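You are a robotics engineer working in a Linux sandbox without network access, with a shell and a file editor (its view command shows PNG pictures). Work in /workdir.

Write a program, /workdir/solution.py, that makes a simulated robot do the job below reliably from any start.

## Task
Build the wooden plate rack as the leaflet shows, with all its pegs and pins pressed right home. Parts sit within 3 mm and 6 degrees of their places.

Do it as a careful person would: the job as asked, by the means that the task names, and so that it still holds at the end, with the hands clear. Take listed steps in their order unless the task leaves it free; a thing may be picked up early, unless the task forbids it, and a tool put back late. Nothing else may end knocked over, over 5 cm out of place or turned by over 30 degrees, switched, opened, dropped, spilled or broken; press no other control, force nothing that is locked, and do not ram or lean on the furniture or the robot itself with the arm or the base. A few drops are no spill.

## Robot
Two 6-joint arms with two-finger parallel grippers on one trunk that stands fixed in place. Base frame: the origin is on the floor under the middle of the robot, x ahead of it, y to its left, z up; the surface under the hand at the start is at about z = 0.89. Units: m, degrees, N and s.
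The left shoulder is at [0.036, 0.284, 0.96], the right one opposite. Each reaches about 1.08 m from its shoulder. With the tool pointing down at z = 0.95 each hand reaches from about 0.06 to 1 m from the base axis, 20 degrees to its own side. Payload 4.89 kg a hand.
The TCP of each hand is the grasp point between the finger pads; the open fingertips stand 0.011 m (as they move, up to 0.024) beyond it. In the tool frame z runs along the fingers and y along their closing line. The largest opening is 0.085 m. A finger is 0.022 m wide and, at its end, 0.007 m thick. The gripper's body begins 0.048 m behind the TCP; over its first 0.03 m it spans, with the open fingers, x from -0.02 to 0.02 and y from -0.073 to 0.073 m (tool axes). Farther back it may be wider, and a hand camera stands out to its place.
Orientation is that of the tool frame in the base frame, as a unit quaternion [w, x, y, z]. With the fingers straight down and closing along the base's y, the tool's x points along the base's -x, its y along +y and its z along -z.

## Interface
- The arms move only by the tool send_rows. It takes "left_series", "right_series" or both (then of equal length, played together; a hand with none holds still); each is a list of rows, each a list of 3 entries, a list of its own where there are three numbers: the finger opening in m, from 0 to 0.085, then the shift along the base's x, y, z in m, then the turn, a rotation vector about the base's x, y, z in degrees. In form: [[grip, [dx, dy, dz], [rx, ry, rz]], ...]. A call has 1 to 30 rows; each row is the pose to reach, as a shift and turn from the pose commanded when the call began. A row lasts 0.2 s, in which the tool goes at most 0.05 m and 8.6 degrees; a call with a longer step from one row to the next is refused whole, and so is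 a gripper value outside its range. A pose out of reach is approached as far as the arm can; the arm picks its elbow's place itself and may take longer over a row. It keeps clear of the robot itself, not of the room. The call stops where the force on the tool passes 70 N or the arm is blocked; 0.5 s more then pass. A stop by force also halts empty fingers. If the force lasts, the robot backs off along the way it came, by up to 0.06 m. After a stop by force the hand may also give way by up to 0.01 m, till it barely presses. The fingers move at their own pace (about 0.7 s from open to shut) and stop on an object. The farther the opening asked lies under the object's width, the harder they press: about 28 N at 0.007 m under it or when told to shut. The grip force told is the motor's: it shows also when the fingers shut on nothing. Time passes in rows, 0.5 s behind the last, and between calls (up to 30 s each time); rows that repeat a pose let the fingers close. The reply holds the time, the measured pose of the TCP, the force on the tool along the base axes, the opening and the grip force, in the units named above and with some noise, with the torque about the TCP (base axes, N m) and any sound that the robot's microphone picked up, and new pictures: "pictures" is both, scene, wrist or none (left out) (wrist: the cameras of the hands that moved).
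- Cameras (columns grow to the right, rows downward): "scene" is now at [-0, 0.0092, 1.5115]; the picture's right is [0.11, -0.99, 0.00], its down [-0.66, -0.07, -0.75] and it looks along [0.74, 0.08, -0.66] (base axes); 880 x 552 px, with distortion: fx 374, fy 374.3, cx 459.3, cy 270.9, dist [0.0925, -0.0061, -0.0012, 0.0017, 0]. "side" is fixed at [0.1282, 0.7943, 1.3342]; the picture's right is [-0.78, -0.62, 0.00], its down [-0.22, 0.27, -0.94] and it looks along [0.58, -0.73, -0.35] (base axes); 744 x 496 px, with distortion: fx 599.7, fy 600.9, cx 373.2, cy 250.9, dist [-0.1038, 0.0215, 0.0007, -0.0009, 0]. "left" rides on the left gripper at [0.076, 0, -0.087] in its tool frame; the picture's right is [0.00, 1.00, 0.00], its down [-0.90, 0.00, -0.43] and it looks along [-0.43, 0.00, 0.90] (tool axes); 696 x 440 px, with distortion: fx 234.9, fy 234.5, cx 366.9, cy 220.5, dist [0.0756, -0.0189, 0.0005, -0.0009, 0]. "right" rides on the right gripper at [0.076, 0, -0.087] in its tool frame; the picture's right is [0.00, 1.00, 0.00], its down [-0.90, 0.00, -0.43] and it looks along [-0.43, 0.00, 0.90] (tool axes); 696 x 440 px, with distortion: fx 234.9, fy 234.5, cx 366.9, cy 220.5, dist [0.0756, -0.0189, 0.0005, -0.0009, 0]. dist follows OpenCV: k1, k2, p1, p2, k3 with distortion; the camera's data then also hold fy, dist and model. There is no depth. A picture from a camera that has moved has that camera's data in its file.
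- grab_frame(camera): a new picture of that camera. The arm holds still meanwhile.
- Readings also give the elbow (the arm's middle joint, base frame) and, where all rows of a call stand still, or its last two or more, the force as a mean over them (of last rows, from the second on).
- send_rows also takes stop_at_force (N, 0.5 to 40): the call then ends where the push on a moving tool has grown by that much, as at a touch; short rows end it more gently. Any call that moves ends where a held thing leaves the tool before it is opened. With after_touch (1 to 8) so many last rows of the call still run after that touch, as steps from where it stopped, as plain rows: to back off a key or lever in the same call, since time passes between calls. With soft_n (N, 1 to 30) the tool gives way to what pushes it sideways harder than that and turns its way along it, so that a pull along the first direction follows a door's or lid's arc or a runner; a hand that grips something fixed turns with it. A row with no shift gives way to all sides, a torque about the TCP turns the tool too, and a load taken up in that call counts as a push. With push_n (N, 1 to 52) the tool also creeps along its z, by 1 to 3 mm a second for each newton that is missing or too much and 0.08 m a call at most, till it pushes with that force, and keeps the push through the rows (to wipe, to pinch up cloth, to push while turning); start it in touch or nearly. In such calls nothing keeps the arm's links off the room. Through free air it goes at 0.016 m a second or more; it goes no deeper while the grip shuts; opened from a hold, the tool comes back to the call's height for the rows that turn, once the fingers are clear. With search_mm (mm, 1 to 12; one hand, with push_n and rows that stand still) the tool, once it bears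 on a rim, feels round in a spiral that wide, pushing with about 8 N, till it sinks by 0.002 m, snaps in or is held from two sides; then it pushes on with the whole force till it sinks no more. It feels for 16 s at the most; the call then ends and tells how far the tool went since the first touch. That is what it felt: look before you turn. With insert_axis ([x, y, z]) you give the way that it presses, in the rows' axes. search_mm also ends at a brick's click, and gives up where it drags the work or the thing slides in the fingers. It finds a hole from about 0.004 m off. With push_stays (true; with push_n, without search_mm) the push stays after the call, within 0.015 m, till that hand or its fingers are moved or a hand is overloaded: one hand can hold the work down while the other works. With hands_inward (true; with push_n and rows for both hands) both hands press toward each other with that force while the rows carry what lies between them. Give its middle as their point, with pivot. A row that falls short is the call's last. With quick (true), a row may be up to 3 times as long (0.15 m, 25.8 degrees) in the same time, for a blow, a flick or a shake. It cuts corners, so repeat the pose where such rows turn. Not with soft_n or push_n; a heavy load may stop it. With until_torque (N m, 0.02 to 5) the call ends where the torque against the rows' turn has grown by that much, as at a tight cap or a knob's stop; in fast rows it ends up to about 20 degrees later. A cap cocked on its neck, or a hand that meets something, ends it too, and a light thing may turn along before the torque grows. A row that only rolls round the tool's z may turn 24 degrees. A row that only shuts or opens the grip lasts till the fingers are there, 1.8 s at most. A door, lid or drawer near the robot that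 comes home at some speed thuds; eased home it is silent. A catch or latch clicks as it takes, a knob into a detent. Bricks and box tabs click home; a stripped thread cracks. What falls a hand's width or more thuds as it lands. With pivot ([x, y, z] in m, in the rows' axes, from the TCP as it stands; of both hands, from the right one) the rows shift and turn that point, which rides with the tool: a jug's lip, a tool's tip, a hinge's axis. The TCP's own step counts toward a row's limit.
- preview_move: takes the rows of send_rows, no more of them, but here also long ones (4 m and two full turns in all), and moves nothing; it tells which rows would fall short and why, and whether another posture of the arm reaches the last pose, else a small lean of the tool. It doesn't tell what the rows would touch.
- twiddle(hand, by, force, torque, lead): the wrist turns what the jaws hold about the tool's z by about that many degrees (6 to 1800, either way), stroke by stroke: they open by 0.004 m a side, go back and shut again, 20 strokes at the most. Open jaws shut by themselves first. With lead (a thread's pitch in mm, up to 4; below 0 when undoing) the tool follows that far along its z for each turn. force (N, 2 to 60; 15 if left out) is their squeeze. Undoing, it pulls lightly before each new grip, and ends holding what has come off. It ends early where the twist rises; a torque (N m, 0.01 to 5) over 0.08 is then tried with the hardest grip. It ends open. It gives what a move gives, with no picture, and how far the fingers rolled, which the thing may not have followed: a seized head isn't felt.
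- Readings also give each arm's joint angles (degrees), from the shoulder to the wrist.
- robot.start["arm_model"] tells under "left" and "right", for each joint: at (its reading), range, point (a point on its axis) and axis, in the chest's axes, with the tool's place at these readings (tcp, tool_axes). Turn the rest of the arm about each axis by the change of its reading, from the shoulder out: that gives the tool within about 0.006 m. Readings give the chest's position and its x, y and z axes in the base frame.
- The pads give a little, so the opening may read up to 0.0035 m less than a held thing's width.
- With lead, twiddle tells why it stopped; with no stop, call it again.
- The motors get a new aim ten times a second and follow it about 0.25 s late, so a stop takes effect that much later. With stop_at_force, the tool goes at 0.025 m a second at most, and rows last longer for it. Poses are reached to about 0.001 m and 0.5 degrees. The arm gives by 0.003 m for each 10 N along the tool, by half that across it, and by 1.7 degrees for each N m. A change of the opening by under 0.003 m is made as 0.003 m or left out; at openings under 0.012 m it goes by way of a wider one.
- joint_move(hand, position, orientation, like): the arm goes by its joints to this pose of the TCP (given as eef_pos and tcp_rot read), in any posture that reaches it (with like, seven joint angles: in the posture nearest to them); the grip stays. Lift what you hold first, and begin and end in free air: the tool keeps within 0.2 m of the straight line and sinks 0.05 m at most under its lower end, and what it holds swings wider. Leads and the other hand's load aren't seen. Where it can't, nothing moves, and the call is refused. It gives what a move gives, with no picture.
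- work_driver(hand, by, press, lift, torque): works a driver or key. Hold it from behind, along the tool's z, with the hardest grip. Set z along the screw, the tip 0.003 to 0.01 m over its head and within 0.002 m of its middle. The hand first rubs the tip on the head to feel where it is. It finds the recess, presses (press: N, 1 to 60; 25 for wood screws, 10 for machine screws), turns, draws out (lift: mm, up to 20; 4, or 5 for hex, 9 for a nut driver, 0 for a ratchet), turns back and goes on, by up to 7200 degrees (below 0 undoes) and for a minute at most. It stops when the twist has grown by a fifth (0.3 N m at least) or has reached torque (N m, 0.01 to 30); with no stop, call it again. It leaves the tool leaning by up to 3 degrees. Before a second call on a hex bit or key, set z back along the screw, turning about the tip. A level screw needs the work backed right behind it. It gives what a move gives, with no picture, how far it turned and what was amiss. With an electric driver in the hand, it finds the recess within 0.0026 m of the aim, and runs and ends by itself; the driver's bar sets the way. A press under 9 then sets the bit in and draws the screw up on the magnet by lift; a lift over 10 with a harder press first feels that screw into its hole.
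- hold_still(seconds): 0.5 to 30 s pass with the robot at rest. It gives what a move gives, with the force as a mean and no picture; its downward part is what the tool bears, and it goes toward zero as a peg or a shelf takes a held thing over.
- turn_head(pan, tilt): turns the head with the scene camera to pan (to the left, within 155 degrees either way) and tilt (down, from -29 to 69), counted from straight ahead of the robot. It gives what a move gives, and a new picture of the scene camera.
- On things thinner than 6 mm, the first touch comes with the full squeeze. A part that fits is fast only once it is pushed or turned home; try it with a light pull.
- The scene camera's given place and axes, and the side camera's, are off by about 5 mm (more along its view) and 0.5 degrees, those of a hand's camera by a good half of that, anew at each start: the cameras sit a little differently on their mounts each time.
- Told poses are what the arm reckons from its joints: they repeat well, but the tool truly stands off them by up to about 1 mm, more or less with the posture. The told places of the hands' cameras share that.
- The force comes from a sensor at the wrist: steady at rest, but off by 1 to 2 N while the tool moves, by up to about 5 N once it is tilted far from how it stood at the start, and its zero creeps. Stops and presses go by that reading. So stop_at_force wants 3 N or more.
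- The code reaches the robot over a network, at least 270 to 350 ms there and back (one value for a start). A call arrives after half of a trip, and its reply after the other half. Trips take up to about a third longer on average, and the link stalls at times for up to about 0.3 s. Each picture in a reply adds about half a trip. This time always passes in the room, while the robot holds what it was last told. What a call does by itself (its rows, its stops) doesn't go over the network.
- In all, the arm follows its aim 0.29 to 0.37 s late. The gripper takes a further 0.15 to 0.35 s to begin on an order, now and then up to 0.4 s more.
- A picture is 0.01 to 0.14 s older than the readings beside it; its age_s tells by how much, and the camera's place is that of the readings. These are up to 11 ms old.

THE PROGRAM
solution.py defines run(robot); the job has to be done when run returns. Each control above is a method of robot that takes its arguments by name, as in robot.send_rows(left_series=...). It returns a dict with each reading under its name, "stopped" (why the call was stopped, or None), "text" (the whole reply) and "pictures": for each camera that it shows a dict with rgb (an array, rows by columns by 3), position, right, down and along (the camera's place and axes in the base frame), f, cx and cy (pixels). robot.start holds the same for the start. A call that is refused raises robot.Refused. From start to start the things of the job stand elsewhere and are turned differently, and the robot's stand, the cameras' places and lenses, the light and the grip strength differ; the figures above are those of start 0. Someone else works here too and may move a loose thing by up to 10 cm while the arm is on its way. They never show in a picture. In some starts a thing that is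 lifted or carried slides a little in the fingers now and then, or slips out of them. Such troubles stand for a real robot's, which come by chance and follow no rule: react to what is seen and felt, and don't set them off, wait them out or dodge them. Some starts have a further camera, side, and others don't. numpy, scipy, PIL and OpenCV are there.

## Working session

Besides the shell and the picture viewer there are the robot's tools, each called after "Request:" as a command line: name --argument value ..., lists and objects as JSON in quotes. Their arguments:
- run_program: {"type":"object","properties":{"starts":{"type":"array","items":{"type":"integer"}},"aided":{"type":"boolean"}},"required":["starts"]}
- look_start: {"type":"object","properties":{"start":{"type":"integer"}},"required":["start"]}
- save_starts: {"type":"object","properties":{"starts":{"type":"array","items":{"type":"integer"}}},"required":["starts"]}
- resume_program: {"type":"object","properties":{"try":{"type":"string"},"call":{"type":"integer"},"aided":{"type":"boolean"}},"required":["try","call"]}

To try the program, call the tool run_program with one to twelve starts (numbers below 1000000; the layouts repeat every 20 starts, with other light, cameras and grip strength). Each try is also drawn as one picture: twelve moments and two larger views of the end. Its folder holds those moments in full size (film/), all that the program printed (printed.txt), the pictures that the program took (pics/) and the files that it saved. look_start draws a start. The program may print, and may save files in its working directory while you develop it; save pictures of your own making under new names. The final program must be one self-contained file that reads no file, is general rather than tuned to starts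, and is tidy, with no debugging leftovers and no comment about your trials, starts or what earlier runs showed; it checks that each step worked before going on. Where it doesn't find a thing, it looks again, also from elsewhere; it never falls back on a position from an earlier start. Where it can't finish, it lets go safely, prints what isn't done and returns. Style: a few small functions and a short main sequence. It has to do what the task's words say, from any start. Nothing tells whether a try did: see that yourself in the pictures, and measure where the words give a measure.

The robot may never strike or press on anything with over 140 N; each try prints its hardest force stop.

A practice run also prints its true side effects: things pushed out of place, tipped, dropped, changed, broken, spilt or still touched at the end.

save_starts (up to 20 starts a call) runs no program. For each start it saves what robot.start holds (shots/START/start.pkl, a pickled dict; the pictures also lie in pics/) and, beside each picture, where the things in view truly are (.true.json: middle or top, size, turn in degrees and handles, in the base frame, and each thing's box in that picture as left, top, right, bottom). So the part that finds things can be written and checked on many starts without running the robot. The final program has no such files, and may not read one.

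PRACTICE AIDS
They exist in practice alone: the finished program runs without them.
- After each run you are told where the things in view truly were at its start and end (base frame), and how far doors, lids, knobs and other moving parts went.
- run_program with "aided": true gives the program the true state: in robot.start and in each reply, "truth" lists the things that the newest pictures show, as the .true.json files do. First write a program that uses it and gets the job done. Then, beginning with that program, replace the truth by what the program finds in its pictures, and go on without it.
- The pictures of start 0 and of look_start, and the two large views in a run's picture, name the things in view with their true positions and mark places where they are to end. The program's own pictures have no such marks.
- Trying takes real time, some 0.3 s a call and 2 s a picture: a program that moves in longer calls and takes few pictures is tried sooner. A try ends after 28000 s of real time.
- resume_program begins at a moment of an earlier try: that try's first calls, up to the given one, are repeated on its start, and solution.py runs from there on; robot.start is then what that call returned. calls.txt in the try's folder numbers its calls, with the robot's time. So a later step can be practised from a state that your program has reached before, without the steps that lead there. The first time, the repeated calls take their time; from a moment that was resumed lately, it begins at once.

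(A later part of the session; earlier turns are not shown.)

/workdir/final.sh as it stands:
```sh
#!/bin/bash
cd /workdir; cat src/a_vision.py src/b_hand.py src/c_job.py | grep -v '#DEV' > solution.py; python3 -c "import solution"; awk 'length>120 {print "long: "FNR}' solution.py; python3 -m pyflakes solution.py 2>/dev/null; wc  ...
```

```bash
cd /workdir && wc -l src/* && cat src/c_job.py
```

```text
    8 src/0_dev.py
  393 src/a_vision.py
  189 src/b_hand.py
  440 src/c_job.py
   47 src/x_drop.py
   60 src/x_exp.py
   25 src/x_tilt.py
 1162 total


# ---------------------------------------------------------------- the job

class Job:
    """What is known of the board, the trays and the parts, and the steps that fit a part."""

    def __init__(self, robot):
        self.robot = robot
        self.hands = {side: Hand(robot, side) for side in PARK}
        self.todo, self.fitted = leaflet(), []
        self.board, self.trays = None, {}
        self.before = None   # the head's picture from before the present part was taken
        self.tip = None      # the lower end of the held part, in tool axes
        self.missed = False  # whether that end has missed its hole

    def park(self, but=None):
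        for hand in self.hands.values():
            if hand is not but and np.linalg.norm(hand.at - PARK[hand.side]) > 0.02:
                hand.travel(PARK[hand.side], yaw=0)

    def overview(self, pan=0, tilt=47):
        self.park()
        return self.robot.turn_head(pan=pan, tilt=tilt)["pictures"]["scene"]

    def survey(self):
        """Finds the board and the trays roughly with the head's camera."""
        for pan, tilt in ((0, 47), (-12, 55), (12, 40)):
            scene = [View(self.overview(pan, tilt))]
            shape = board_shape(self.todo, self.fitted)
            self.board, score = search(scene, shape, (0.6, 0.03, 0), 0.3, np.pi, 0.008, 20)
            scores = [score]
            for side, y in (("left", 0.38), ("right", -0.3)):
                self.trays[side], score = search(scene, tray_shape(side, self.todo), (0.6, y, 0), 0.25, 0.6, 0.007)
                scores.append(score)
            log('survey', np.round(scores, 2))  #DEV
            if min(scores) > 0.18:
                return
        raise Trouble("the board or a tray is not to be seen")

    def calibrate(self, hand):
        """Finds how the hand's camera sits on its mount from four views of the board's holes."""
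        TAG[0] = 'calib'  #DEV
        self.park(but=hand)
        for _ in range(3):
            views = []
            for yaw, z in ((-1.3, 1.08), (0, 1.055), (1.3, 1.08), (0, 1.11)):
                hand.travel([*self.board[:2], z], yaw, height=1.055)
                views.append(hand.look())
            self.board, _ = search(views[-1:], board_shape(self.todo), self.board, 0.11, np.pi)
            hand.mount, board, error = fit_mount(views, self.board)
            if error < 0.6:
                self.board = board
                return
            self.survey()
        raise Trouble("the board's holes are not to be seen")

    def share_hoops(self):
        """Gives the right hand the hoop row that it reaches more easily."""
        self.todo = leaflet(sorted(HOOP_ROWS, key=lambda u: self.hands["right"].room(placed(self.board, [u, 0, 1.1]))))

    def track_board(self, hand):
        """Finds the board anew; tells whether it is where it was thought to be."""
        view, before = [hand.look()], self.board
        rough, _ = search(view, board_shape(self.todo, self.fitted), before, 0.11, 0.5)
        fits = [refine(view, board_shape(self.todo), pose, 0.002, 0.01, 0.0007) for pose in (rough, before)]
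        self.board, score = max(fits, key=lambda fit: fit[1])
        log('  board', mm(self.board[:2] - before[:2]), np.degrees(self.board[2] - before[2]).round(2), '%.2f %.2f' % (_, score), 'MOVED' if apart(self.board, before) > 0.005 else '')  #DEV
        if score < 0.15:
            self.survey()
        return score >= 0.15 and apart(self.board, before) < 0.008

    def shortfall(self, board):
        """By how much the worst seat would lie beyond its hand's easy reach with the board at this pose."""
        return max(0.012 - self.hands[p.side].room(placed(board, [*p.seat, CLEAR + p.kind.height - p.kind.bite]))
                   for p in self.todo)

    def tray_gap(self, board):
        rim, gaps = placed(board, rectangle(0.36, 0.16, 0)[:, :3]), []
        for side, tray in self.trays.items():
            on_tray = ((rim - [*tray[:2], 0]) @ spin(tray[2]))[:, :2]
            gaps.append((abs(on_tray - TRAY[side][:2]) - np.array(TRAY[side][2:]) / 2).max(axis=1).min())
        return min(gaps)

    def board_shift(self):
        """The shortest slide that brings all seats well within reach and keeps the board off the trays."""
        gap = min(0.03, self.tray_gap(self.board)) - 0.002
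        shifts = [np.array([x, y, 0]) for x in np.arange(0, -0.25, -0.005) for y in np.arange(-0.15, 0.15, 0.005)]
        for shift in sorted(shifts, key=np.linalg.norm):
            if self.shortfall(self.board + shift) < -0.005 and all(
                    self.tray_gap(self.board + share * shift) > gap for share in (0.25, 0.5, 0.75, 1)):
                return shift
        raise Trouble("there is no room for the board within reach")

    def draw_board(self):
        """Slides the board nearer with a free hand: by the wall beside its recess, or by the pot once that is in."""
        TAG[0] = 'drag'  #DEV
        handle, span = [RECESS[0], 0.0702, BOARD_TOP - 0.011 + fingertip(0.025)], 0.032
        if any(part.kind is POT for part in self.fitted):
            handle, span = [*RECESS, BOARD_TOP - DEPTH + POT.height - POT.bite], 0.085
        free = [hand for hand in self.hands.values() if not hand.holds(self.todo[0].kind)]
        hand = max(free, key=lambda hand: hand.room(placed(self.board, handle)))
        self.park(but=hand)
        hand.travel(placed(self.board, [*handle[:2], 1.07]), yaw=facing(self.board[2]), grip=span)
        if not self.track_board(hand):
            return
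        shift, place = self.board_shift(), placed(self.board, handle)
        if hand.room(place) < 0:
            raise Trouble("the board is out of reach")
        hand.move(place + 0.04 * UP, yaw=facing(self.board[2]), step=0.02)
        if not hand.feel(place, 6):
            hand.move(grip=0.0)
            log('drag', hand.side, mm(shift), 'w', hand.opening)  #DEV
            if hand.opening > 0.012:
                hand.feel(place + shift, 30, 0.005)
                self.board = self.board + (hand.at - place) * [1, 1, 0]
            hand.move(grip=span)
        hand.travel([*self.board[:2], 1.1], yaw=0)
        self.track_board(hand)

    def fetch_board(self):
        """Draws the board nearer until all seats are within reach; tells whether there was any need."""
        for count in range(5):
            if self.shortfall(self.board) < 0.004:
                return count > 0
            self.draw_board()
        raise Trouble("the board stays out of reach")

    def find(self, hand, part):
        """Looks down on the part's tray; gives the pose at which the part stands there, or None."""
        kind, shape = part.kind, tray_shape(part.tray, self.todo)
        standing, pose = shifted(kind.shape, 0, 0, TRAY_FLOOR), on(self.trays[part.tray], part.spot)
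        for _ in range(5):
            hand.travel([*pose[:2], 1.08], yaw=grip_yaw(kind, pose), grip=0.06)
            TAG[0] = 'pick ' + kind.name  #DEV
            view, before = [hand.look()], pose
            rough, _ = search(view, shape, self.trays[part.tray], 0.11, 0.5)
            self.trays[part.tray], score = refine(view, shape, rough, 0.002, 0.01, 0.0007)
            pose = on(self.trays[part.tray], part.spot)
            if kind is POT:
                pose, seen = search(view, standing, (*before[:2], pose[2]), 0.12, 0)
            else:
                _, seen = refine(view, standing, pose, 0.002, 0, 0.001)
            log(kind.name, 'tray', mm(pose[:2] - before[:2]), np.degrees(pose[2] - before[2]).round(1), '%.2f' % score, 'part', [0, 0], '%.2f' % seen, 'slack', mm(hand.slack))  #DEV
            if score < 0.2:
                self.survey()
                pose = on(self.trays[part.tray], part.spot)
            elif seen < 0.2:
                return None
            elif apart(pose, before) < 0.01:
                return pose
        return None

    def clear_yaw(self, place, near):
        """The yaw closest to near at which the open fingers come down to the place without touching other parts."""
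        obstacles = self.obstacles(place)
        return min(near + np.arange(-6, 7) * np.pi / 12, key=lambda yaw: abs(yaw - near)
                   - 1000 * min(0.003, clearance(place, pointing_down(yaw), 0.085, obstacles)))

    def pick(self, hand, part):
        """Grips the part at its top and lifts it off its tray; tells whether it is held."""
        kind, pose = part.kind, self.find(hand, part)
        if pose is None:
            return False
        foot = np.array([*pose[:2], TRAY_FLOOR])
        place = foot + (kind.height - kind.bite) * UP
        yaw = self.clear_yaw(place, pose[2]) if kind is POT else grip_yaw(kind, pose)
        log('  yaw', np.degrees(yaw - grip_yaw(kind, pose)).round()) if kind is POT else 0  #DEV
        hand.move(foot + (kind.height + 0.03) * UP, yaw=yaw, grip=min(0.085, kind.width + 0.03))
        TAG[0] = 'hover ' + kind.name  #DEV
        near, seen = refine([hand.look()], shifted(kind.shape, 0, 0, TRAY_FLOOR), pose, 0.003, 0, 0.001)
        log('  hover', mm(near - pose)[:2], '%.2f' % seen, kind.name)  #DEV
        if seen < 0.15:
            return False
        if not hand.feel(place, 6, 0.005):
            hand.move(grip=0.0)
        if not hand.holds(kind):
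            hand.release()
            return False
        self.tip, self.missed = (foot - hand.at) @ hand.axes * [1, 0, 1], False
        hand.move(hand.at + 0.025 * UP, step=0.007, rest=0)
        return hand.holds(kind)

    def others(self):
        """Kind and foot of all parts but the present one, with the turn of what they stand in."""
        return ([(p.kind, on(self.board, p.seat), BOARD_TOP - DEPTH) for p in self.fitted]
                + [(p.kind, on(self.trays[p.tray], p.spot), TRAY_FLOOR) for p in self.todo[1:]])

    def obstacles(self, near):
        things = [(shifted(kind.shape, 0, 0, z), pose) for kind, pose, z in self.others()]
        things += [(slab(0.36, 0.16, BOARD_TOP), self.board), (slab(0.3, 0.3, TABLE), near * [1, 1, 0])]
        for side, pose in self.trays.items():
            things += [(tray_shape(side, []), pose), (slab(0.125, 0.19, BLOCK_TOP), pose)]
        return np.vstack([np.c_[placed(pose, shape[:, :3]), shape[:, 6]] for shape, pose in things])

    def in_area(self, place):
        """The nearest place where a hand keeps off the leaflet and the window, and its shoulder off the table."""
        x = np.clip(place[0], 0.3, self.trays["right"][0] + 0.19)
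        wide = 0.22 + 0.67 * x
        return np.array([x, np.clip(place[1], max(-wide, self.trays["right"][1] - 0.2), wide), place[2]])

    def look_round(self, place):
        """Views of a place from three sides, by the hand that reaches it more easily."""
        hand, views = max(self.hands.values(), key=lambda hand: hand.room(place)), []
        self.park(but=hand)
        TAG[0] = 'round'  #DEV
        for yaw in (-1.4, 1.4, 0):
            hand.travel(self.in_area(placed([*place[:2], yaw], [-0.05, 0, 1.07])), yaw, grip=0.085)
            views.append(hand.look())
        return views

    def seek(self, part):
        """The middle and axes of a part that fell or leans: where the table has changed, or else near its spot."""
        changes = View(self.overview())
        seen, _ = refine([changes], board_shape(self.todo, self.fitted), self.board, 0.02, 0.03, 0.004)
        changes.eye[:2] += (self.board - seen)[:2]
        changes.keep_changes(self.before)
        shape, busy = whole_shape(part.kind), busy_places(changes)
        taken = np.vstack([[*pose[:2], z + kind.height / 2] for kind, pose, z in self.others()]
                          + [placed(self.board, slab(0.336, 0.136, BOARD_TOP - 0.012)[:, :3])]
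                          + [placed(pose, slab(0.1, 0.166, BLOCK_TOP - 0.012)[:, :3]) for pose in self.trays.values()])
        spot = placed(self.trays[part.tray], [*part.spot, TRAY_FLOOR + part.kind.height / 2])
        fallen, _, _ = locate([changes], changes, shape, busy, taken)
        for middle, guesses, witness, least in ((fallen, busy, changes, 0.06), (spot, places_near(spot), None, 0.13)):
            for _ in range(2):
                middle, axes, score = locate(self.look_round(middle), witness, shape, guesses, taken)
                log('  seek', witness is not None, mm(middle), axes[:, 2].round(2), '%.2f' % score)  #DEV
                guesses = places_near(middle)
            if score > least:
                return middle, axes
        raise Trouble(f"a {part.kind.name} is not to be found")

    def choose_grip(self, part, middle, axes):
        """The clearest, most upright grip within reach; best is one after which the part's own hand gets it."""
        options, obstacles = [], self.obstacles(middle)
        for (place, tool, style), hand in product(grips(part.kind, middle, axes), self.hands.values()):
            above, wrist = np.array([*place[:2], 1.1]), place - WRIST * tool[:, 2]
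            if tool[2, 2] < -0.45 and hand.room(above, tool[:, 2]) > 0.01 and np.allclose(self.in_area(wrist), wrist):
                gap = min(0.002, clearance(place, tool, part.kind.width + 0.016, obstacles))
                other_hand_gets_it = (hand.side == part.side) != (style == AT_TOP)
                cost = style + np.arccos(-tool[2, 2]) - 250 * gap + 0.3 * other_hand_gets_it + 0.1 * tool[0, 0]
                options.append((cost + RANDOM.uniform(0, 0.1), hand, place, tool, style))
        self.park()
        for _, hand, place, tool, style in sorted(options, key=lambda option: option[0]):
            if abs(bearing(tool)["yaw"]) < 3 and hand.reaches(place, tool):
                log('  grip', hand.side, style, mm(place), 'yaw %.0f tilt %.0f' % (np.degrees(bearing(tool)['yaw']), np.degrees(np.arccos(-tool[2, 2]))), 'gap', mm(clearance(place, tool, part.kind.width + 0.016, obstacles)), 'cost %.2f' % _)  #DEV
                return hand, place, tool, style
        raise Trouble(f"a {part.kind.name} lies out of reach")

    def pass_on(self, giver, kind, inside):
        """The other hand takes the top of a part whose middle is at inside, in the giver's axes; gives it, or None."""
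        taker, way = (self.hands["left"], 1) if giver.side == "right" else (self.hands["right"], -1)
        span = min(0.085, kind.width + 0.03)
        giver.travel(MEETING, yaw=way * np.pi / 2, tilt=[way * np.pi / 4, 0, 0])
        top = giver.at + giver.axes @ (inside - [kind.height / 2 - kind.bite, 0, 0])
        if taker.approach(top, pointing_down(0, [-way * np.pi / 4, 0, 0]), span) < 0.004:
            taker.move(grip=0.0)
        log('  pass', mm(inside), taker.opening, taker.force, giver.opening)  #DEV
        holder, free = (taker, giver) if taker.holds(kind) else (giver, taker)
        free.move(grip=span)
        free.move(free.at - 0.1 * free.axes[:, 2], step=0.02)
        self.park(but=holder)
        return taker if taker.holds(kind) else None

    def set_down(self):
        """Lowers whatever a hand holds onto the free table in front of that hand's tray, and lets go."""
        for hand in self.hands.values():
            if hand.grip == 0 and hand.opening > 0.004:
                place = placed(self.trays[hand.side], [-0.17, 0, TABLE])
                hand.travel(place + 0.16 * UP, yaw=np.pi / 2, height=HIGH)
                hand.feel(place, 4, 0.004)
                log('  set down', mm(hand.at))  #DEV
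                hand.release()

    def retrieve(self, part):
        """Takes up a part that fell or leans; tells whether a hand then holds it by its top."""
        print(f"A {part.kind.name} is neither in the hand nor upright on its tray; looking for it.")
        kind, (middle, axes) = part.kind, self.seek(part)
        hand, place, tool, style = self.choose_grip(part, middle, axes)
        low = hand.take_up(kind, place, tool, style)
        if low is not None and style == ACROSS_FOOT:
            hand = self.pass_on(hand, kind, (middle - low) @ tool)
        if low is None or hand is None or style == ACROSS:
            self.set_down()
            return False
        self.todo[0] = part._replace(side=hand.side)
        self.tip, self.missed = (kind.height - kind.bite) * UP, True
        return True

    def carry(self, hand, part):
        """Brings the part over a bare place near its seat; tells whether it is still held and the board is there."""
        place = placed(self.board, [*bare_place(part), CLEAR]) + self.tip[2] * UP
        hand.travel(place, facing(grip_yaw(part.kind, self.board)), height=min(place[2] + 0.02, HIGH))
        TAG[0] = 'over ' + part.kind.name  #DEV
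        return self.track_board(hand) and hand.holds(part.kind)

    def aim(self, hand, part, place, height):
        """Holds the part upright with its end at that height over a place on the board; tells whether it got there."""
        yaw = facing(grip_yaw(part.kind, self.board), hand.yaw)
        tilt = -np.arctan2(self.tip[0], self.tip[2]) * (abs(self.tip[0]) > 0.003) * pointing_down(yaw)[:, 1]
        goal = placed(self.board, [*place, BOARD_TOP + height]) - pointing_down(yaw, tilt) @ self.tip
        hand.move([*goal[:2], hand.at[2]], yaw=yaw, tilt=tilt, step=0.006)
        hand.move([*goal[:2], min(hand.at[2], goal[2] + 0.03)], rest=0)
        return not hand.feel(goal, 5, 0.005)

    def sight(self, hand, part):
        """Looks where the part's lower end and its hole are; gives how far that end was from where it was thought."""
        TAG[0] = 'gauge ' + part.kind.name  #DEV
        view = [hand.look()]
        end = hand.at + hand.axes @ self.tip
        near, far = (refine(view, foot_shape(part.kind, end[2]), (*end[:2], hand.yaw), reach, 0, 0.0005)
                     for reach in (0.002, (0.03 if self.missed else 0.007, 0.004)))
        pose, score = far if far[1] > near[1] + 0.06 else near
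        change = np.clip((score - 0.05) / 0.15, 0, 1) * np.array([*(pose - end)[:2], 0])
        self.tip = self.tip + change @ hand.axes
        self.tip[1] = np.clip(self.tip[1], -part.kind.sway, part.kind.sway)
        board, seen = refine(view, holes_shape([part]), self.board, 0.002, 0, 0.0005)
        log('  tip', mm(self.tip), '%.2f %.2f' % (near[1], far[1]), 'far', mm((far[0] - near[0]) @ hand.axes)[:2], 'hole', mm((board - self.board) @ hand.axes)[:2], '%.2f' % seen)  #DEV
        if seen > 0.3:
            self.board = board
        return np.linalg.norm(change)

    def gauge(self, hand, part):
        """Finds how the part sits in the fingers, by sight and by a touch on the board; tells whether it could."""
        for _ in range(3):
            if not self.aim(hand, part, bare_place(part), 0.01):
                hand.move(hand.at + 0.005 * UP)
                break
            if self.sight(hand, part) < 0.003:
                break
        touched = hand.feel(hand.at - 0.03 * UP, 4, 0.002)
        error = BOARD_TOP - (hand.at + hand.axes @ self.tip)[2]
        log('  touch', touched, mm(error), hand.force)  #DEV
        hand.move(hand.at + 0.01 * UP)
        if not touched or abs(error) > part.kind.bite + fingertip(part.kind.width):
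            return False
        self.tip = self.tip + error * UP @ hand.axes
        self.sight(hand, part)
        offset = np.linalg.norm(self.tip - (part.kind.height - part.kind.bite) * UP)
        if offset > 0.004:
            print(f"A {part.kind.name} sits {offset * 1000:.0f} mm off in the fingers; allowing for that.")
        return hand.holds(part.kind)

    def insert(self, hand, part):
        """Pushes the held part into its hole; tells whether it went in."""
        self.aim(hand, part, part.seat, 0.008)
        mouth = placed(self.board, [*part.seat, BOARD_TOP]) - hand.axes @ self.tip
        hand.move(mouth + 0.004 * UP)
        bears = hand.feel(mouth - (DEPTH + 0.008) * UP, 9 if part.kind.press else 6)
        log('  in', mm(mouth[2] - hand.at[2]), 'xy', mm(hand.at[:2] - mouth[:2]), hand.force, bears)  #DEV
        if (-0.004 if self.missed else 0.0007) < mouth[2] - hand.at[2] < 0.004:
            hand.move(rest=2, push_n=12 if part.kind.press else 8, search_mm=2, insert_axis=[0, 0, -1])
            log('  SEARCH', mm(mouth[2] - hand.at[2]), 'xy', mm(hand.at[:2] - mouth[:2]), hand.force)  #DEV
        if 0.004 < mouth[2] - hand.at[2] < DEPTH - 0.002:
            hand.feel([*hand.at[:2], mouth[2] - DEPTH - 0.006], 15)
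        log('  pushed', mm(mouth[2] - hand.at[2]), hand.force)  #DEV
        self.missed = not bears or mouth[2] - hand.at[2] < 0.005
        return not self.missed

    def press(self, hand, part):
        """Lets the part go and presses on its top until its height shows it home; tells whether it stands there.

        The hand lifts between presses, so that a part that is wedged askew can right itself.
        """
        kind, span = part.kind, 0.048 * (part.kind is POT)
        hand.release()
        home = placed(self.board, [*part.seat, BOARD_TOP - DEPTH + kind.height + fingertip(span)])
        hand.move([*hand.at[:2], home[2] + 0.022])
        hand.move(home + 0.02 * UP, yaw=hand.yaw, grip=span, rest=4)
        for force in kind.press + np.array([0, 12, 12, 12, 12]):
            if not hand.feel(home - 0.008 * UP, 4, 0.004) or hand.at[2] > home[2] + DEPTH - 0.003:
                return False
            touch = hand.at[2] - home[2]  #DEV
            if force:
                hand.move(rest=8, push_n=float(force))
            proud = hand.at[2] - home[2]
            log('  press', mm(touch), mm(proud), hand.force)  #DEV
            hand.move(home + (0.03 + max(0, proud)) * UP, step=0.01)
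            if proud < (0.002 if force else 0.003):
                return True
        raise Trouble(f"a {kind.name} stands {proud * 1000:.0f} mm proud")

    def straighten(self, hand, part):
        """A hoop can lean in its holes: while its top is seen off the middle, the fingers shut on it and right it."""
        seat, above = on(self.board, part.seat), hand.at
        top = shifted(HOOP.shape[HOOP.shape[:, 2] > 0.08], 0, 0, BOARD_TOP - DEPTH)
        for _ in range(4):
            hand.move(above, grip=HOOP.width + 0.02)
            TAG[0] = 'lean'  #DEV
            pose, seen = refine([hand.look()], top, seat, (0.007, 0), 0, 0.001)
            log('  lean', mm((pose - seat) @ spin(seat[2]))[:2], '%.2f' % seen)  #DEV
            if abs((pose - seat) @ spin(seat[2])[:, 0]) < 0.003:
                return
            if not hand.feel([*seat[:2], BOARD_TOP - DEPTH + HOOP.height - HOOP.bite], 5, 0.005):
                hand.move(grip=0.0)
            hand.release()

    def take(self):
        """Gets the next part into a hand, from its tray or from where it fell; tells whether it is held."""
        part = self.todo[0]
        hand = self.hands[part.side]
        self.park(but=hand)
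        return hand.holds(part.kind) or any(self.pick(hand, part) for _ in range(2)) or self.retrieve(part)

    def fit_next(self):
        """Brings the next part to its seat; a step that fails starts over from how things then are."""
        self.fetch_board()
        self.before = self.overview()
        for _ in range(7):
            if self.take():
                if self.fetch_board():
                    self.before = self.overview()
                part, hand = self.todo[0], self.hands[self.todo[0].side]
                if all(step(hand, part) for step in (self.carry, self.gauge, self.insert, self.press)):
                    self.fitted.append(self.todo.pop(0))
                    if part.kind is HOOP:
                        self.straighten(hand, part)
                    return
                print(f"A {part.kind.name} is not in yet; trying again.")
                log('  RETRY')  #DEV
        raise Trouble(f"a {self.todo[0].kind.name} does not get into its hole")


def run(robot):
    job = Job(robot)
    try:
        job.survey()
        job.calibrate(job.hands["right"])
        job.calibrate(job.hands["left"])
        job.share_hoops()
        while job.todo:
            job.fit_next()
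        print("The rack is built.")
    except (Trouble, robot.Refused) as trouble:
        print(f"Stopped, as {trouble}. Not fitted: {', '.join(part.kind.name for part in job.todo)}.")
        with suppress(Trouble, robot.Refused):
            job.set_down()
    with suppress(Trouble, robot.Refused):
        job.park()
    log('END', TAG[1:])  #DEV
```

```bash
cd /workdir && cp -r src old/src_v10 && ./final.sh && grep -n "log(\|TAG\|mm(\|record(\|open(\|DEV" solution.py; sed -n 1,400p solution.py
```

```text
988 solution.py
"""Builds the wooden plate rack in the leaflet's order: long pegs, short pegs, hoops, pot, pins.

Things are found by fitting their known outlines to the edges in the pictures. Each part is gripped
at its top, its lower end is gauged by touch and sight, and it is pushed into its hole and checked.
Lengths are in m, angles in radians; a pose is (x, y, turn) in the base frame.
"""
from collections import namedtuple
from contextlib import suppress
from itertools import product

import cv2
import numpy as np
from scipy.ndimage import maximum_filter
from scipy.optimize import least_squares
from scipy.spatial.distance import cdist
from scipy.spatial.transform import Rotation

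UP = np.array([0.0, 0.0, 1.0])
TABLE = 0.890
TRAY_FLOOR, BLOCK_TOP, BOARD_TOP = TABLE + 0.004, TABLE + 0.018, TABLE + 0.025
DEPTH = 0.016                                  # of every hole in the board
CLEAR = BOARD_TOP - DEPTH + 0.115 + 0.018      # just above the tallest part
HIGH = 1.165                                   # a TCP up to here keeps the wrist under the wall shelf
CAMERA_PLACE = np.array([0.076, 0.0, -0.087])  # of a hand's camera, in tool axes
WRIST = 0.242                                  # how far the wrist is behind the TCP
MEETING = np.array([0.5, 0.0, 1.1])            # where one hand passes a part to the other
PARK = {"left": (0.47, 0.48, HIGH), "right": (0.38, -0.42, HIGH)}
GUESSES = 15000                                # poses that the search for a fallen part begins with
RANDOM = np.random.default_rng(0)


class Trouble(Exception):
    """A step did not work out."""


# ---------------------------------------------------------------- outlines
# A shape has one row for each bit of edge: place, direction, radius.
# A radius above zero marks the axis of a round rod, whose two outlines depend on the viewer.

def spin(angle):
    c, s = np.cos(angle), np.sin(angle)
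    return np.array([[c, -s, 0], [s, c, 0], [0, 0, 1]])


def unit(v):
    return v / np.maximum(np.linalg.norm(v, axis=-1, keepdims=True), 1e-9)


def placed(pose, points):
    """Points of a thing that stands at the pose, in the base frame."""
    return np.asarray(points, float) @ spin(pose[2]).T + [pose[0], pose[1], 0]


def on(pose, spot):
    """The pose of a spot on a thing that stands at the pose."""
    return placed(pose, [*spot, 0]) + [0, 0, pose[2]]


def apart(a, b):
    """How far two poses differ, counting a turn by what it does 0.15 m out."""
    return np.linalg.norm(a[:2] - b[:2]) + 0.15 * abs(a[2] - b[2])


def bar(a, b, radius=0.0, spacing=0.004):
    a, b = np.array(a, float), np.array(b, float)
    n = max(2, round(np.linalg.norm(b - a) / spacing))
    along = (np.arange(n)[:, None] + 0.5) / n
    return np.c_[a + along * (b - a), np.tile(unit(b - a), (n, 1)), np.full(n, radius)]


def ring(x, y, z, radius, n=16):
    c, s = np.cos(np.arange(n) * 2 * np.pi / n), np.sin(np.arange(n) * 2 * np.pi / n)
    return np.c_[x + radius * c, y + radius * s, np.full(n, z), -s, c, np.zeros((n, 2))]


def rectangle(length, width, z, spacing=0.012):
    corners = [(a * length / 2, b * width / 2, z) for a, b in ((1, 1), (-1, 1), (-1, -1), (1, -1))]
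    return np.vstack([bar(corners[i - 1], corners[i], 0, spacing) for i in range(4)])


def slab(length, width, z):
    lines = np.linspace(-width / 2, width / 2, round(width / 0.008))
    return np.vstack([bar((-length / 2, y, z), (length / 2, y, z), 0, 0.008) for y in lines]
                     + [rectangle(length, width, z, 0.008)])


def shifted(shape, x, y, z=0.0):
    return shape + [x, y, z, 0, 0, 0, 0]


def peg_shape(length, cap=0.0):
    parts = [bar((0, 0, 0.024), (0, 0, length - cap - 0.003), 0.006), ring(0, 0, length, 0.0055, 8)]
    if cap:
        parts.append(bar((0, 0, length - cap + 0.004), (0, 0, length - 0.005), 0.009, 0.003))
    return np.vstack(parts)


def hoop_shape():
    legs = [bar((0, y, 0.026), (0, y, 0.092), 0.004) for y in (-0.045, 0.045)]
    return np.vstack(legs + [bar((0, -0.026, 0.111), (0, 0.026, 0.111), 0.004)])


def pot_shape():
    return np.vstack([bar((0, 0, 0.021), (0, 0, 0.09), 0.028), ring(0, 0, 0.095, 0.0265, 40)])


# ---------------------------------------------------------------- the kit
# width: across the fingers; bite: how far below its top it is gripped; sway: how far its lower end can
# swing toward a finger; radius: of that end; leg: how far that end is off the middle;
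# press: the force that drives it home, 0 for a loose fit.
Kind = namedtuple("Kind", "name shape height width bite sway radius leg press")
LONG_PEG = Kind("long peg", peg_shape(0.115), 0.115, 0.012, 0.014, 0.0006, 0.006, 0, 32)
SHORT_PEG = Kind("short peg", peg_shape(0.07), 0.07, 0.012, 0.014, 0.0006, 0.006, 0, 32)
HOOP = Kind("hoop", hoop_shape(), 0.1145, 0.008, 0.004, 0.006, 0.004, 0.045, 0)
POT = Kind("spoon pot", pot_shape(), 0.095, 0.055, 0.02, 0.0006, 0.028, 0, 0)
PIN = Kind("green-tipped pin", peg_shape(0.104, 0.022), 0.104, 0.018, 0.016, 0.003, 0.006, 0, 32)

# side: the hand that fits the part; tray: the one that holds it; spot: on that tray; seat: on the board.
Part = namedtuple("Part", "kind side tray spot seat")
GRID = [(x, y) for x in (-0.0385, 0.0385) for y in (0.066, 0, -0.066)]
ROWS = [(u, v) for u in (-0.125, -0.087, -0.049, -0.011, 0.027) for v in (-0.045, 0.045)]
HOOP_ROWS = (0.064, -0.162)
RECESS = (0.129, 0.034)
HOOP_SPOT = {"left": (0.114, 0), "right": (0.114, 0.0047)}
TRAY = {"left": (0.036, 0, 0.219, 0.204), "right": (0.036, -0.03, 0.219, 0.264)}  # middle and size


def leaflet(hoop_rows=HOOP_ROWS):
    """All parts in the order of the leaflet; the left hoop goes into the first of the hoop rows."""
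    steps = ([(LONG_PEG, "left", spot, seat) for spot, seat in zip(GRID, ROWS)]
             + [(SHORT_PEG, "right", spot, seat) for spot, seat in zip(GRID, ROWS[6:])]
             + [(HOOP, side, spot, (u, 0)) for (side, spot), u in zip(HOOP_SPOT.items(), hoop_rows)]
             + [(POT, "right", (0.1015, -0.13), RECESS)]
             + [(PIN, "right", spot, (u, -0.052)) for spot, u in zip(GRID[4:], (0.103, 0.153))])
    return [Part(kind, side, side, spot, seat) for kind, side, spot, seat in steps]


def grip_yaw(kind, pose):
    """The hand's yaw for a part of this kind on a tray or board at the pose."""
    return pose[2] + np.pi / 2 * (kind is HOOP)


def bare_place(part):
    """A place on the board near the part's seat where it can be set down and seen."""
    u, v = part.seat
    if part.kind is POT or part.kind is PIN:
        return 0.135, -0.033
    return (u + 0.018, v) if part.kind is HOOP else (u, v - 0.02 * np.sign(v))


def holes(parts):
    """Place and radius of the holes in the board that take these parts."""
    return [(p.seat[0], p.seat[1] + v, p.kind.radius + 0.0005 * (p.kind is POT))
            for p in parts for v in {-p.kind.leg, p.kind.leg}]


def holes_shape(parts):
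    return np.vstack([ring(u, v, BOARD_TOP, r, 16 if r < 0.01 else 30) for u, v, r in holes(parts)])


def board_shape(empty, fitted=()):
    """The board with the holes of the parts still to come, and with those that stand in it."""
    return np.vstack([rectangle(0.36, 0.16, BOARD_TOP), holes_shape(empty)]
                     + [shifted(p.kind.shape[::2], *p.seat, BOARD_TOP - DEPTH) for p in fitted])


def tray_shape(side, parts):
    """A tray with its two blocks and with those of the parts that stand in them."""
    x, y, length, width = TRAY[side]
    standing = {p.spot: p.kind for p in parts if p.tray == side and p.kind is not POT}
    return np.vstack([shifted(rectangle(length, width, TABLE + 0.012, 0.03), x, y),
                      shifted(rectangle(0.125, 0.19, BLOCK_TOP), 0.0012, 0),
                      shifted(rectangle(0.028, 0.1205, BOARD_TOP, 0.008), *HOOP_SPOT[side])]
                     + [shifted(kind.shape[::2], *spot, TRAY_FLOOR) for spot, kind in standing.items()]
                     + [ring(*spot, BLOCK_TOP, 0.0063) for spot in GRID if spot not in standing])


def whole_shape(kind):
    """A part that is out of its hole, about its middle."""
    legs, r = {-kind.leg, kind.leg}, kind.radius
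    feet = [bar((0, y, 0.001), (0, y, 0.024), r) for y in legs]
    soles = [ring(0, y, 0, r - 0.0005, 40 if kind is POT else 8) for y in legs]
    slots = [bar((x, y, 0.0285), (x, y, 0.074), 0.002, 0.007) for x, y in ring(0, 0, 0, r, 12)[:, :2] if kind is POT]
    return shifted(np.vstack([kind.shape, *feet, *soles, *slots]), 0, 0, -kind.height / 2)


def foot_shape(kind, z):
    """The lower end of a held part as its hand's camera sees it, looking along x.

    The pot's second arc is where its slots end. The crosswise bits past the end count against a fit
    where the sides run on.
    """
    x, r = -kind.leg, kind.radius
    arc = np.vstack([ring(x, 0, z + height, r, 80) for height in [0.001] + [0.0285] * (kind is POT)])
    beyond = [bar((x, y - 0.0003, z - d), (x, y + 0.0003, z - d)) for y in (-r, r) for d in (0.008, 0.011, 0.014)]
    return np.vstack([bar((x, 0, z + 0.002), (x, 0, z + 0.025), r, 0.002), arc[arc[:, 0] < x - 0.3 * r], *beyond])


# ---------------------------------------------------------------- seeing

class View:
    """One picture, with the geometry of its camera and maps of its edges."""

    def __init__(self, picture, mount=np.zeros(6), hidden=()):
        self.picture, self.hidden, self.maps = picture, hidden, {}
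        self.remount(mount)

    def remount(self, mount):
        """Corrects the told camera by a shift and a turn in its own axes."""
        axes = np.array([self.picture[k] for k in ("right", "down", "along")], float)
        self.eye = self.picture["position"] + mount[:3] @ axes
        self.axes = Rotation.from_rotvec(mount[3:6]).as_matrix() @ axes

    def pixels(self, points):
        p = self.picture
        k1, k2, p1, p2, k3 = (float(k) for k in p["dist"])
        q = (points - self.eye.astype(points.dtype)) @ self.axes.T.astype(points.dtype)
        depth = np.maximum(q[..., 2], 0.01)
        x, y = q[..., 0] / depth, q[..., 1] / depth
        r2 = np.minimum(x * x + y * y, 4.0)
        radial = 1 + r2 * (k1 + r2 * (k2 + r2 * k3))
        u = x * radial + 2 * p1 * x * y + p2 * (r2 + 2 * x * x)
        v = y * radial + 2 * p2 * x * y + p1 * (r2 + 2 * y * y)
        return u * float(p["f"]) + float(p["cx"]), v * float(p["fy"]) + float(p["cy"])

    def sharp_edges(self):
        """Edge strength times the cosine and sine of twice the edge's angle, at double resolution."""
        rgb = cv2.resize(self.picture["rgb"].astype(np.float32), None, fx=2, fy=2, interpolation=cv2.INTER_CUBIC)
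        level = cv2.blur(rgb.mean(axis=2), (25, 25)) + 25
        mix = np.float32([[0.33, 0.33, 0.33], [1.0, 0, -1.0], [-0.5, 1.0, -0.5]])
        colour = cv2.GaussianBlur(rgb @ mix.T, (0, 0), 1.2)
        gx, gy = (cv2.Sobel(colour, cv2.CV_32F, *d, scale=0.25) / level[..., None] for d in ((1, 0), (0, 1)))
        xx, yy, xy = (gx * gx).sum(2), (gy * gy).sum(2), (gx * gy).sum(2)
        size = np.sqrt(xx + yy) + 1e-6
        gain = 1 / size / (size + 0.15)
        for corners in self.hidden:
            cv2.fillConvexPoly(gain, cv2.convexHull(np.int32(2 * np.column_stack(self.pixels(corners)))), 0)
        return np.dstack([(yy - xx) * gain, -2 * xy * gain])

    def edges(self, blur):
        if blur not in self.maps:
            self.maps[blur] = cv2.GaussianBlur(self.edges(0), (0, 0), 2 * blur) if blur else self.sharp_edges()
        return self.maps[blur]

    def keep_changes(self, before):
        """Drops the edges that an earlier picture from the same place has too."""
        now, then = self.sharp_edges(), View(before).sharp_edges()
        shared = np.clip((now * then).sum(2) / ((now * now).sum(2) + 1e-6), 0, 1)
        gap = abs(cv2.GaussianBlur(self.picture["rgb"].astype(np.float32) - before["rgb"], (0, 0), 1)).max(2)
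        changed = cv2.resize(cv2.dilate(np.clip(gap / 8 - 0.7, 0, 1), None), None, fx=2, fy=2)
        self.maps = {0: now * (changed * (1 - shared))[..., None]}

    def blur(self, step, place):
        """The blur, in pixels, that suits a search in these steps near the place."""
        return round(step * self.picture["f"] / np.linalg.norm(self.eye - place)) / 2

    def outline(self, shape, origin, axes):
        """The edges of a shape, at one pose or at many, as seen from here: points and directions in the base frame."""
        points, ways = (shape[:, i:i + 3] @ np.swapaxes(axes, -1, -2) for i in (0, 3))
        points, rods = points + origin[..., None, :], shape[:, 6] > 0
        side = unit(np.cross(ways, points - self.eye)) * shape[:, 6:]
        return (np.concatenate([points + side, (points - side)[..., rods, :]], -2),
                np.concatenate([ways, ways[..., rods, :]], -2))

    def support(self, points, ways, blur):
        """From -1 to 1: how well the picture shows an edge running this way at each point."""
        points, ways = points.astype(np.float32), ways.astype(np.float32)
        u, v = self.pixels(points)
        du, dv = np.subtract(self.pixels(points + 0.001 * ways), (u, v))
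        found = cv2.remap(self.edges(blur), 2 * u + 0.5, 2 * v + 0.5, cv2.INTER_LINEAR)
        return (found[..., 0] * (du * du - dv * dv) + found[..., 1] * 2 * du * dv) / (du * du + dv * dv + 1e-9)


def peaks(views, shape, pose, reach, turn, step, count=1):
    """The best (pose, score) pairs on a grid round the pose, along its own axes, and the grid's step in turn."""
    xs, ys = (np.arange(-np.ceil(r / step), np.ceil(r / step) + 1) * step for r in np.broadcast_to(reach, 2))
    notch = step / np.linalg.norm(shape[:, :2], axis=1).mean() if turn else 1
    turns = np.arange(-np.ceil(turn / notch), np.ceil(turn / notch) + 1) * notch
    grid = np.stack(np.meshgrid(xs, ys, [0], indexing="ij"), -1)[:, :, 0] @ spin(pose[2]).T
    shifts = grid.reshape(-1, 1, 3)
    table = np.zeros((len(turns), len(shifts)))
    for view in views:
        blur = view.blur(step, placed(pose, shape[:, :3].mean(0)))
        for i, angle in enumerate(turns):
            points, ways = view.outline(shape, pose * [1, 1, 0], spin(pose[2] + angle))
            for j in range(0, len(shifts), 2000):
                table[i, j:j + 2000] += view.support(points + shifts[j:j + 2000], ways, blur).mean(1)
    table = table.reshape(len(turns), len(xs), len(ys)) / len(views)
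    tops = np.argwhere(table == maximum_filter(table, 5))
    tops = tops[np.argsort(-table[tuple(tops.T)])[:count]]
    return [(pose + grid[j, k] + [0, 0, turns[i]], table[i, j, k]) for i, j, k in tops], notch * (turn > 0)


def refine(views, shape, pose, reach, turn, step, finest=0.0001):
    """The pose near this one where the shape fits the pictures best, from coarse to fine, and its score."""
    while True:
        ((pose, score),), turn = peaks(views, shape, np.array(pose, float), reach, turn, step)
        if step <= finest:
            return pose, score
        reach, step = step, step / 2


def search(views, shape, pose, reach, turn, step=0.006, count=8):
    """Like refine, over a wide area: follows up several candidates and the pose itself."""
    found, notch = peaks(views, shape[::2], np.array(pose, float), reach, turn, step, count)
    fits = [refine(views, shape, p, step, notch, step / 2, 0.0005) for p, _ in found + [(pose, 0)]]
    return max(fits, key=lambda fit: fit[1])


def busy_places(view):
    """Random places just above the table, mostly where the picture has edges."""
    grid = np.vstack(np.mgrid[0.25:0.9:0.004, -0.58:0.58:0.004, TABLE + 0.01:TABLE + 0.07:0.025].T)
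    u, v = view.pixels(grid.astype(np.float32))
    busy = cv2.remap(cv2.blur(np.linalg.norm(view.edges(0), axis=2), (31, 31)), 2 * u, 2 * v, cv2.INTER_NEAREST)
    weights = busy.ravel().astype(float).clip(1e-6)
    return RANDOM.choice(grid.reshape(-1, 3), GUESSES, p=weights / weights.sum())


def places_near(place):
    return place + RANDOM.uniform(-0.016, 0.016, (GUESSES, 3))


def loose_fit(view, shape, middles, axes, step):
    """How well the picture shows the shape at each of many poses; an edge counts by the length that is seen of it."""
    points, ways = view.outline(shape, middles, axes)
    along = (ways @ unit(middles - view.eye)[..., None])[..., 0]
    return (view.support(points, ways, view.blur(step, middles.mean(0))) * np.sqrt(1.001 - along ** 2)).mean(1)


def locate(views, changes, shape, middles, taken):
    """The middle, axes and score of a part that lies or stands anyhow: random poses are bred from coarse to fine.

    A pose counts only off the places that are taken, and where the view of the changes bears it out.
    Without such a view, the part has to stand about upright.
    """
    def rate(step):
        axes = turns.as_matrix()
        middles[:, :2] = np.clip(middles[:, :2], *bounds)
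        low = (shape[:, :3] @ axes[:, 2].T - shape[:, 6:] * np.sqrt(1.001 - (shape[:, 3:6] @ axes[:, 2].T) ** 2)).min(0)
        middles[:, 2] = np.clip(middles[:, 2], TABLE - 0.002 - low, BOARD_TOP + 0.01 - low)
        scores = np.mean([loose_fit(view, shape, middles, axes, step) for view in views], axis=0)
        if changes:
            scores *= np.clip(loose_fit(changes, shape, middles, axes, 0.007) / 0.12, 0.1, 1)
        else:
            scores *= axes[:, 2, 2] > 0.9
        return scores * (cdist(middles, taken).min(axis=1) > 0.015)

    bounds, lying = np.percentile(middles[:, :2], (0, 100), axis=0), np.arange(len(middles)) % 6 > 0
    angles = RANDOM.normal(0, [10, 0.2, 0.2], (len(middles), 3)) + np.outer(lying, [0, np.pi / 2, 0])
    middles, turns = middles.copy(), Rotation.from_euler("ZYZ", angles)
    scores = rate(0.007)
    for step, lines in zip(np.geomspace(0.007, 0.0006, 26), np.geomspace(200, 3, 26).astype(int)):
        brood = 2400 // lines
        parents, rank = np.repeat(np.argsort(-scores)[:lines], brood), np.tile(np.arange(brood), lines)[:, None]
        size = step * RANDOM.lognormal(-0.3, 0.8, rank.shape) * (rank > 0)
        shift, turn = size * RANDOM.normal(size=(2, len(rank), 3)) * (RANDOM.random((2, len(rank), 1)) < 0.7)
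        flip = Rotation.from_rotvec((rank % 8 == 7) * [np.pi, 0, 0])
        middles, turns = middles[parents] + shift, Rotation.from_rotvec(turn / 0.05) * turns[parents] * flip
        scores = rate(step)
        best = scores.reshape(lines, brood).argmax(axis=1) + brood * np.arange(lines)
        middles, turns, scores = middles[best], turns[best], scores[best]
    best = scores.argmax()
    return middles[best], turns[best].as_matrix(), scores[best]


def hole_sightings(view, board):
    """Rows of a hole's place on the board and the pixel where the picture shows its middle."""
    board, _ = refine([view], board_shape(leaflet()), board, 0.016, 0.06, 0.004, 0.001)
    found = []
    for u, v, radius in holes(leaflet()):
        pose, score = refine([view], ring(0, 0, BOARD_TOP, radius, 24), placed(board, [u, v, 0]), 0.006, 0, 0.002)
        if score > 0.35 and radius < 0.01:
            found.append([u, v, BOARD_TOP, *view.pixels(pose + BOARD_TOP * UP)])
    return np.reshape(found, (-1, 5))


def fit_mount(views, board):
    """How a hand's camera truly sits on its mount, the board's pose, and the error left in pixels."""
    def errors(x):
        for view in views:
            view.remount(x[:6])
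        gaps = [np.column_stack(v.pixels(placed(x[6:], s[:, :3]))) - s[:, 3:] for v, s in zip(views, seen)]
        return np.r_[np.vstack(gaps).ravel(), x[:3] * 50, x[3:6] * 30]

    x = np.r_[np.zeros(6), board]
    for _ in range(2):
        seen = [hole_sightings(view, x[6:]) for view in views]
        if min(len(s) for s in seen) < 6:
            return x[:6], x[6:], np.inf
        x = least_squares(errors, x, loss="soft_l1", f_scale=0.3, x_scale=0.001).x
        left = errors(x)[:-6]
    return x[:6], x[6:], np.percentile(abs(left), 90)


# ---------------------------------------------------------------- moving

# Styles of grip, each with its cost: the part can be fitted at once, must be passed on, or must be laid elsewhere.
AT_TOP, ACROSS_FOOT, ACROSS = 0.0, 0.5, 1.2
```

```bash
cd /workdir && grep -v '#DEV' src/b_hand.py
```

```text
# ---------------------------------------------------------------- moving

# Styles of grip, each with its cost: the part can be fitted at once, must be passed on, or must be laid elsewhere.
AT_TOP, ACROSS_FOOT, ACROSS = 0.0, 0.5, 1.2


def pointing_down(yaw, tilt=(0, 0, 0)):
    """Tool axes with the fingers down and the camera on the near side at yaw 0, then tilted in the base frame."""
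    return (Rotation.from_rotvec(tilt) * Rotation.from_euler("ZY", [yaw, np.pi])).as_matrix()


def bearing(axes):
    """The yaw and tilt that give these tool axes."""
    tilt = unit(np.cross(axes[:, 2], UP)) * np.arccos(np.clip(-axes[2, 2], -1, 1))
    level = Rotation.from_rotvec(-tilt).as_matrix() @ axes
    return {"yaw": np.arctan2(-level[0, 1], level[1, 1]), "tilt": tilt}


def facing(yaw, near=0.0):
    """Of a yaw and its opposite, the one closer to near."""
    return yaw + np.pi * round((near - yaw) / np.pi)


def fingertip(opening):
    """How far the fingertips stand beyond the TCP."""
    return 0.0232 - 0.0122 * (opening / 0.085) ** 2.4


def gripper_hulls(opening):
    """Convex pieces that cover the gripper, in tool axes."""
    pad, tip = opening / 2 - 0.0005, fingertip(opening) + 0.002
    finger = [(0.012, pad, tip), (0.012, pad + 0.009, tip), (0.012, pad, tip - 0.04), (0.014, pad + 0.016, tip - 0.03)]
    links = [(0.018, pad + 0.002, tip - 0.045), (0.014, pad + 0.03, tip - 0.045),
             (0.021, 0.006, -0.075), (0.021, 0.075, -0.075)]
    palm = [(x, y, z) for y in (-0.035, 0.035)
            for x, z in ((-0.02, -0.06), (0.021, -0.06), (0.038, -0.078), (0, -0.08))]
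    sides = [[(a * x, b * y, z) for x, y, z in piece for a in (-1, 1)] for piece in (finger, links) for b in (-1, 1)]
    return np.array(sides + [palm])


def clearance(place, axes, opening, obstacles):
    """The least gap between the gripper, on its way along its z to this pose, and rows of a place and a radius."""
    x, y, z = ((obstacles[:, :3] - place) @ axes).T
    pad, tip = opening / 2, fingertip(opening)
    boxes = [(0, 0.014, pad + 0.011, tip), (0, 0.022, pad + 0.033, tip - 0.035), (0, 0.023, 0.073, -0.04),
             (0, 0.043, 0.043, -0.075), (0.07, 0.03, 0.02, -0.08)]  # middle in x, half sizes in x and y, front
    return min((np.max([abs(x - middle) - wide, abs(y) - long, z - front], axis=0) - obstacles[:, 3]).min()
               for middle, wide, long, front in boxes)


def grips(kind, middle, axes):
    """Ways to grip a loose part, as (place, tool axes, style)."""
    heights = np.arange(0.01, kind.height - (0.025 if kind is HOOP else 0.006), 0.007)
    for way, roll in product((1, -1), np.arange(0, 2 * np.pi, np.pi if kind is HOOP else np.pi / 12)):
        x, y, z = (axes @ np.diag([1, way, way]) @ spin(roll)).T
        right_way = way > 0 or kind is LONG_PEG or kind is SHORT_PEG
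        if right_way:
            yield middle + (kind.height / 2 - kind.bite) * z, np.column_stack([y, x, -z]), AT_TOP
        for along, leg in product(way * (heights - kind.height / 2), {-kind.leg, kind.leg}):
            place = middle + along * z + leg * y + (0.002 - fingertip(kind.width)) * x
            leaves_top_free = right_way and along < kind.height / 2 - kind.bite - 0.038
            yield place, np.column_stack([-z, y, x]), ACROSS_FOOT if leaves_top_free else ACROSS


class Hand:
    """One arm with its gripper and camera."""

    def __init__(self, robot, side):
        self.robot, self.side, self.grip = robot, side, 0.085
        self.mount, self.slack = np.zeros(6), np.zeros(3)
        self.shoulder = np.add(robot.start["arm_model"][side]["point"][0], robot.start["chest position"])
        self.note(robot.start)

    def note(self, reply):
        self.stopped, self.opening = reply["stopped"], reply[self.side + "_gripper_width"]
        self.at, self.force = reply[self.side + "_eef_pos"] + self.slack, reply[self.side + "_ft_force"]
        self.axes = Rotation.from_quat(np.roll(reply[self.side + "_tcp_rot"], -1)).as_matrix()
        self.yaw = bearing(self.axes)["yaw"]

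    def look(self):
        """A view from the hand's camera. The camera is rigid on the gripper, so its place also fixes the tool's."""
        reply = self.robot.grab_frame(camera=self.side)
        picture = reply["pictures"][self.side]
        error = (picture["position"] - self.axes @ CAMERA_PLACE - self.at) * [1, 1, 0]
        self.at, self.slack = self.at + error, self.slack + error
        view = View(picture, self.mount, gripper_hulls(self.opening) @ self.axes.T + self.at)
        return view

    def holds(self, kind):
        return self.grip == 0 and abs(self.opening - kind.width) < 0.004

    def room(self, place, fingers=-UP):
        """How much farther out than this place the hand could go, with its fingers pointing that way."""
        wrist = place - WRIST * fingers - self.shoulder
        out, down = unit(np.array([fingers @ unit(wrist * [1, 1, 0]), -fingers[2]]))
        stretch = np.sqrt(0.817 ** 2 - (wrist[2] - 0.1 * out) ** 2) + 0.1 * down
        return np.hypot(stretch, 0.138) - np.linalg.norm(wrist[:2])

    def within_reach(self, place, fingers):
        """The place, drawn in toward the shoulder where it is too far out."""
        spare = self.room(place, fingers) - 0.012 - 0.02 * np.linalg.norm(fingers[:2])
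        return place + min(0, spare) * unit((place - WRIST * fingers - self.shoulder) * [1, 1, 0])

    def row(self, shift, turn):
        return [self.grip, shift.tolist(), Rotation.from_matrix(turn).as_rotvec(degrees=True).tolist()]

    def reaches(self, place, axes):
        row = self.row(place - self.at, axes @ self.axes.T)
        return "fall short" not in self.robot.preview_move(**{self.side + "_series": [row]})["text"]

    def send(self, rows, **options):
        """Plays rows of (shift, turn) from the present pose, in as many calls as they need."""
        for i in range(0, len(rows), 30):
            shift, turn = rows[i - 1] if i else (0, np.eye(3))
            series = [self.row(s - shift, t @ turn.T) for s, t in rows[i:i + 30]]
            self.note(self.robot.send_rows(**{self.side + "_series": series}, **options))
            if self.stopped:
                return

    def move(self, *places, yaw=None, tilt=(0, 0, 0), grip=None, step=0.04, rest=1, **options):
        """Goes through the places in straight lines; with a yaw, it turns on the longest level leg."""
        self.grip = self.grip if grip is None else grip
        start = self.at
        path = np.array([start, *(places or [start])], float) - start
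        legs = np.diff(path, axis=0)
        level = np.argmax(np.linalg.norm(legs[:, :2], axis=1) + 0.001 * path[1:, 2])
        turn, lean = 0, np.zeros(3)
        if yaw is not None:
            turn = yaw - self.yaw
            lean = Rotation.from_matrix(spin(-turn) @ pointing_down(yaw, tilt) @ self.axes.T).as_rotvec()
        rows = []
        for i, leg in enumerate(legs):
            n = np.ceil(max(0.1, np.linalg.norm(leg) / step, (i == level) * (abs(turn) + np.linalg.norm(lean)) / 0.14))
            for share in np.arange(1, n + 1) / n:
                done = np.clip(i + share - level, 0, 1)
                rows.append((path[i] + share * leg, spin(done * turn) @ Rotation.from_rotvec(done * lean).as_matrix()))
        self.send(rows + rows[-1:] * rest, **options)
        if self.stopped and "left the tool" in self.stopped:
            self.move(*places[-2:], yaw=yaw, tilt=tilt, step=step, rest=rest, **options)
        elif not options and (self.stopped or np.linalg.norm((self.at - start - path[-1])[:2]) > 0.02):
            raise Trouble(f"the {self.side} arm did not get to its place ({self.stopped or 'out of reach'})")

    def travel(self, place, yaw, height=1.07, tilt=(0, 0, 0), grip=None):
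        """Up to the height, across, and down to the place or as near as it reaches."""
        height, fingers = max(height, place[2]), pointing_down(yaw, tilt)[:, 2]
        corners = np.array([[*self.at[:2], max(height, self.at[2])], [*place[:2], height], place])
        self.move(*map(self.within_reach, corners, (self.axes[:, 2], fingers, fingers)), yaw=yaw, tilt=tilt, grip=grip)

    def feel(self, place, force, step=0.003):
        """Goes slowly toward the place; tells whether it met that force on the way."""
        self.move(place, step=step, stop_at_force=force)
        return bool(self.stopped)

    def approach(self, place, axes, grip=None):
        """Feels its way down to just behind the place, then along the fingers; gives the distance that is left."""
        behind = place - 0.05 * axes[:, 2]
        self.travel([*behind[:2], max(behind[2], 1.09)], grip=grip, **bearing(axes))
        if not self.feel(behind, 6, 0.005):
            self.feel(place, 5)
        return np.linalg.norm(place - self.at)

    def take_up(self, kind, place, axes, style):
        """Grips a loose part and lifts it clear; gives the place where the fingers shut, or None."""
        width, extra = (kind.width, 0) if style == AT_TOP else (kind.width / 2 + kind.radius, 0.01)
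        left = self.approach(place + extra * axes[:, 2], axes, kind.width + 0.016)
        if left < extra + 0.007:
            self.move(self.at - 0.0015 * bool(self.stopped) * axes[:, 2])
            self.move(grip=0.0)
        low, gripped = self.at, kind._replace(width=width)
        if self.holds(gripped):
            snagged = self.feel(low - 0.02 * axes[:, 2], 7) or self.feel([*self.at[:2], 1.1], 7, 0.005)
            if self.holds(gripped) and not snagged:
                return low
            self.feel(low, 4)
        self.release()
        self.feel(self.at - 0.04 * axes[:, 2], 7)
        return None

    def release(self):
        """Takes back the give of the arm after a push, and opens the fingers a little."""
        self.move(self.at + self.force[2] / 2100 * UP)
        self.move(grip=min(0.085, self.opening + 0.016))
```

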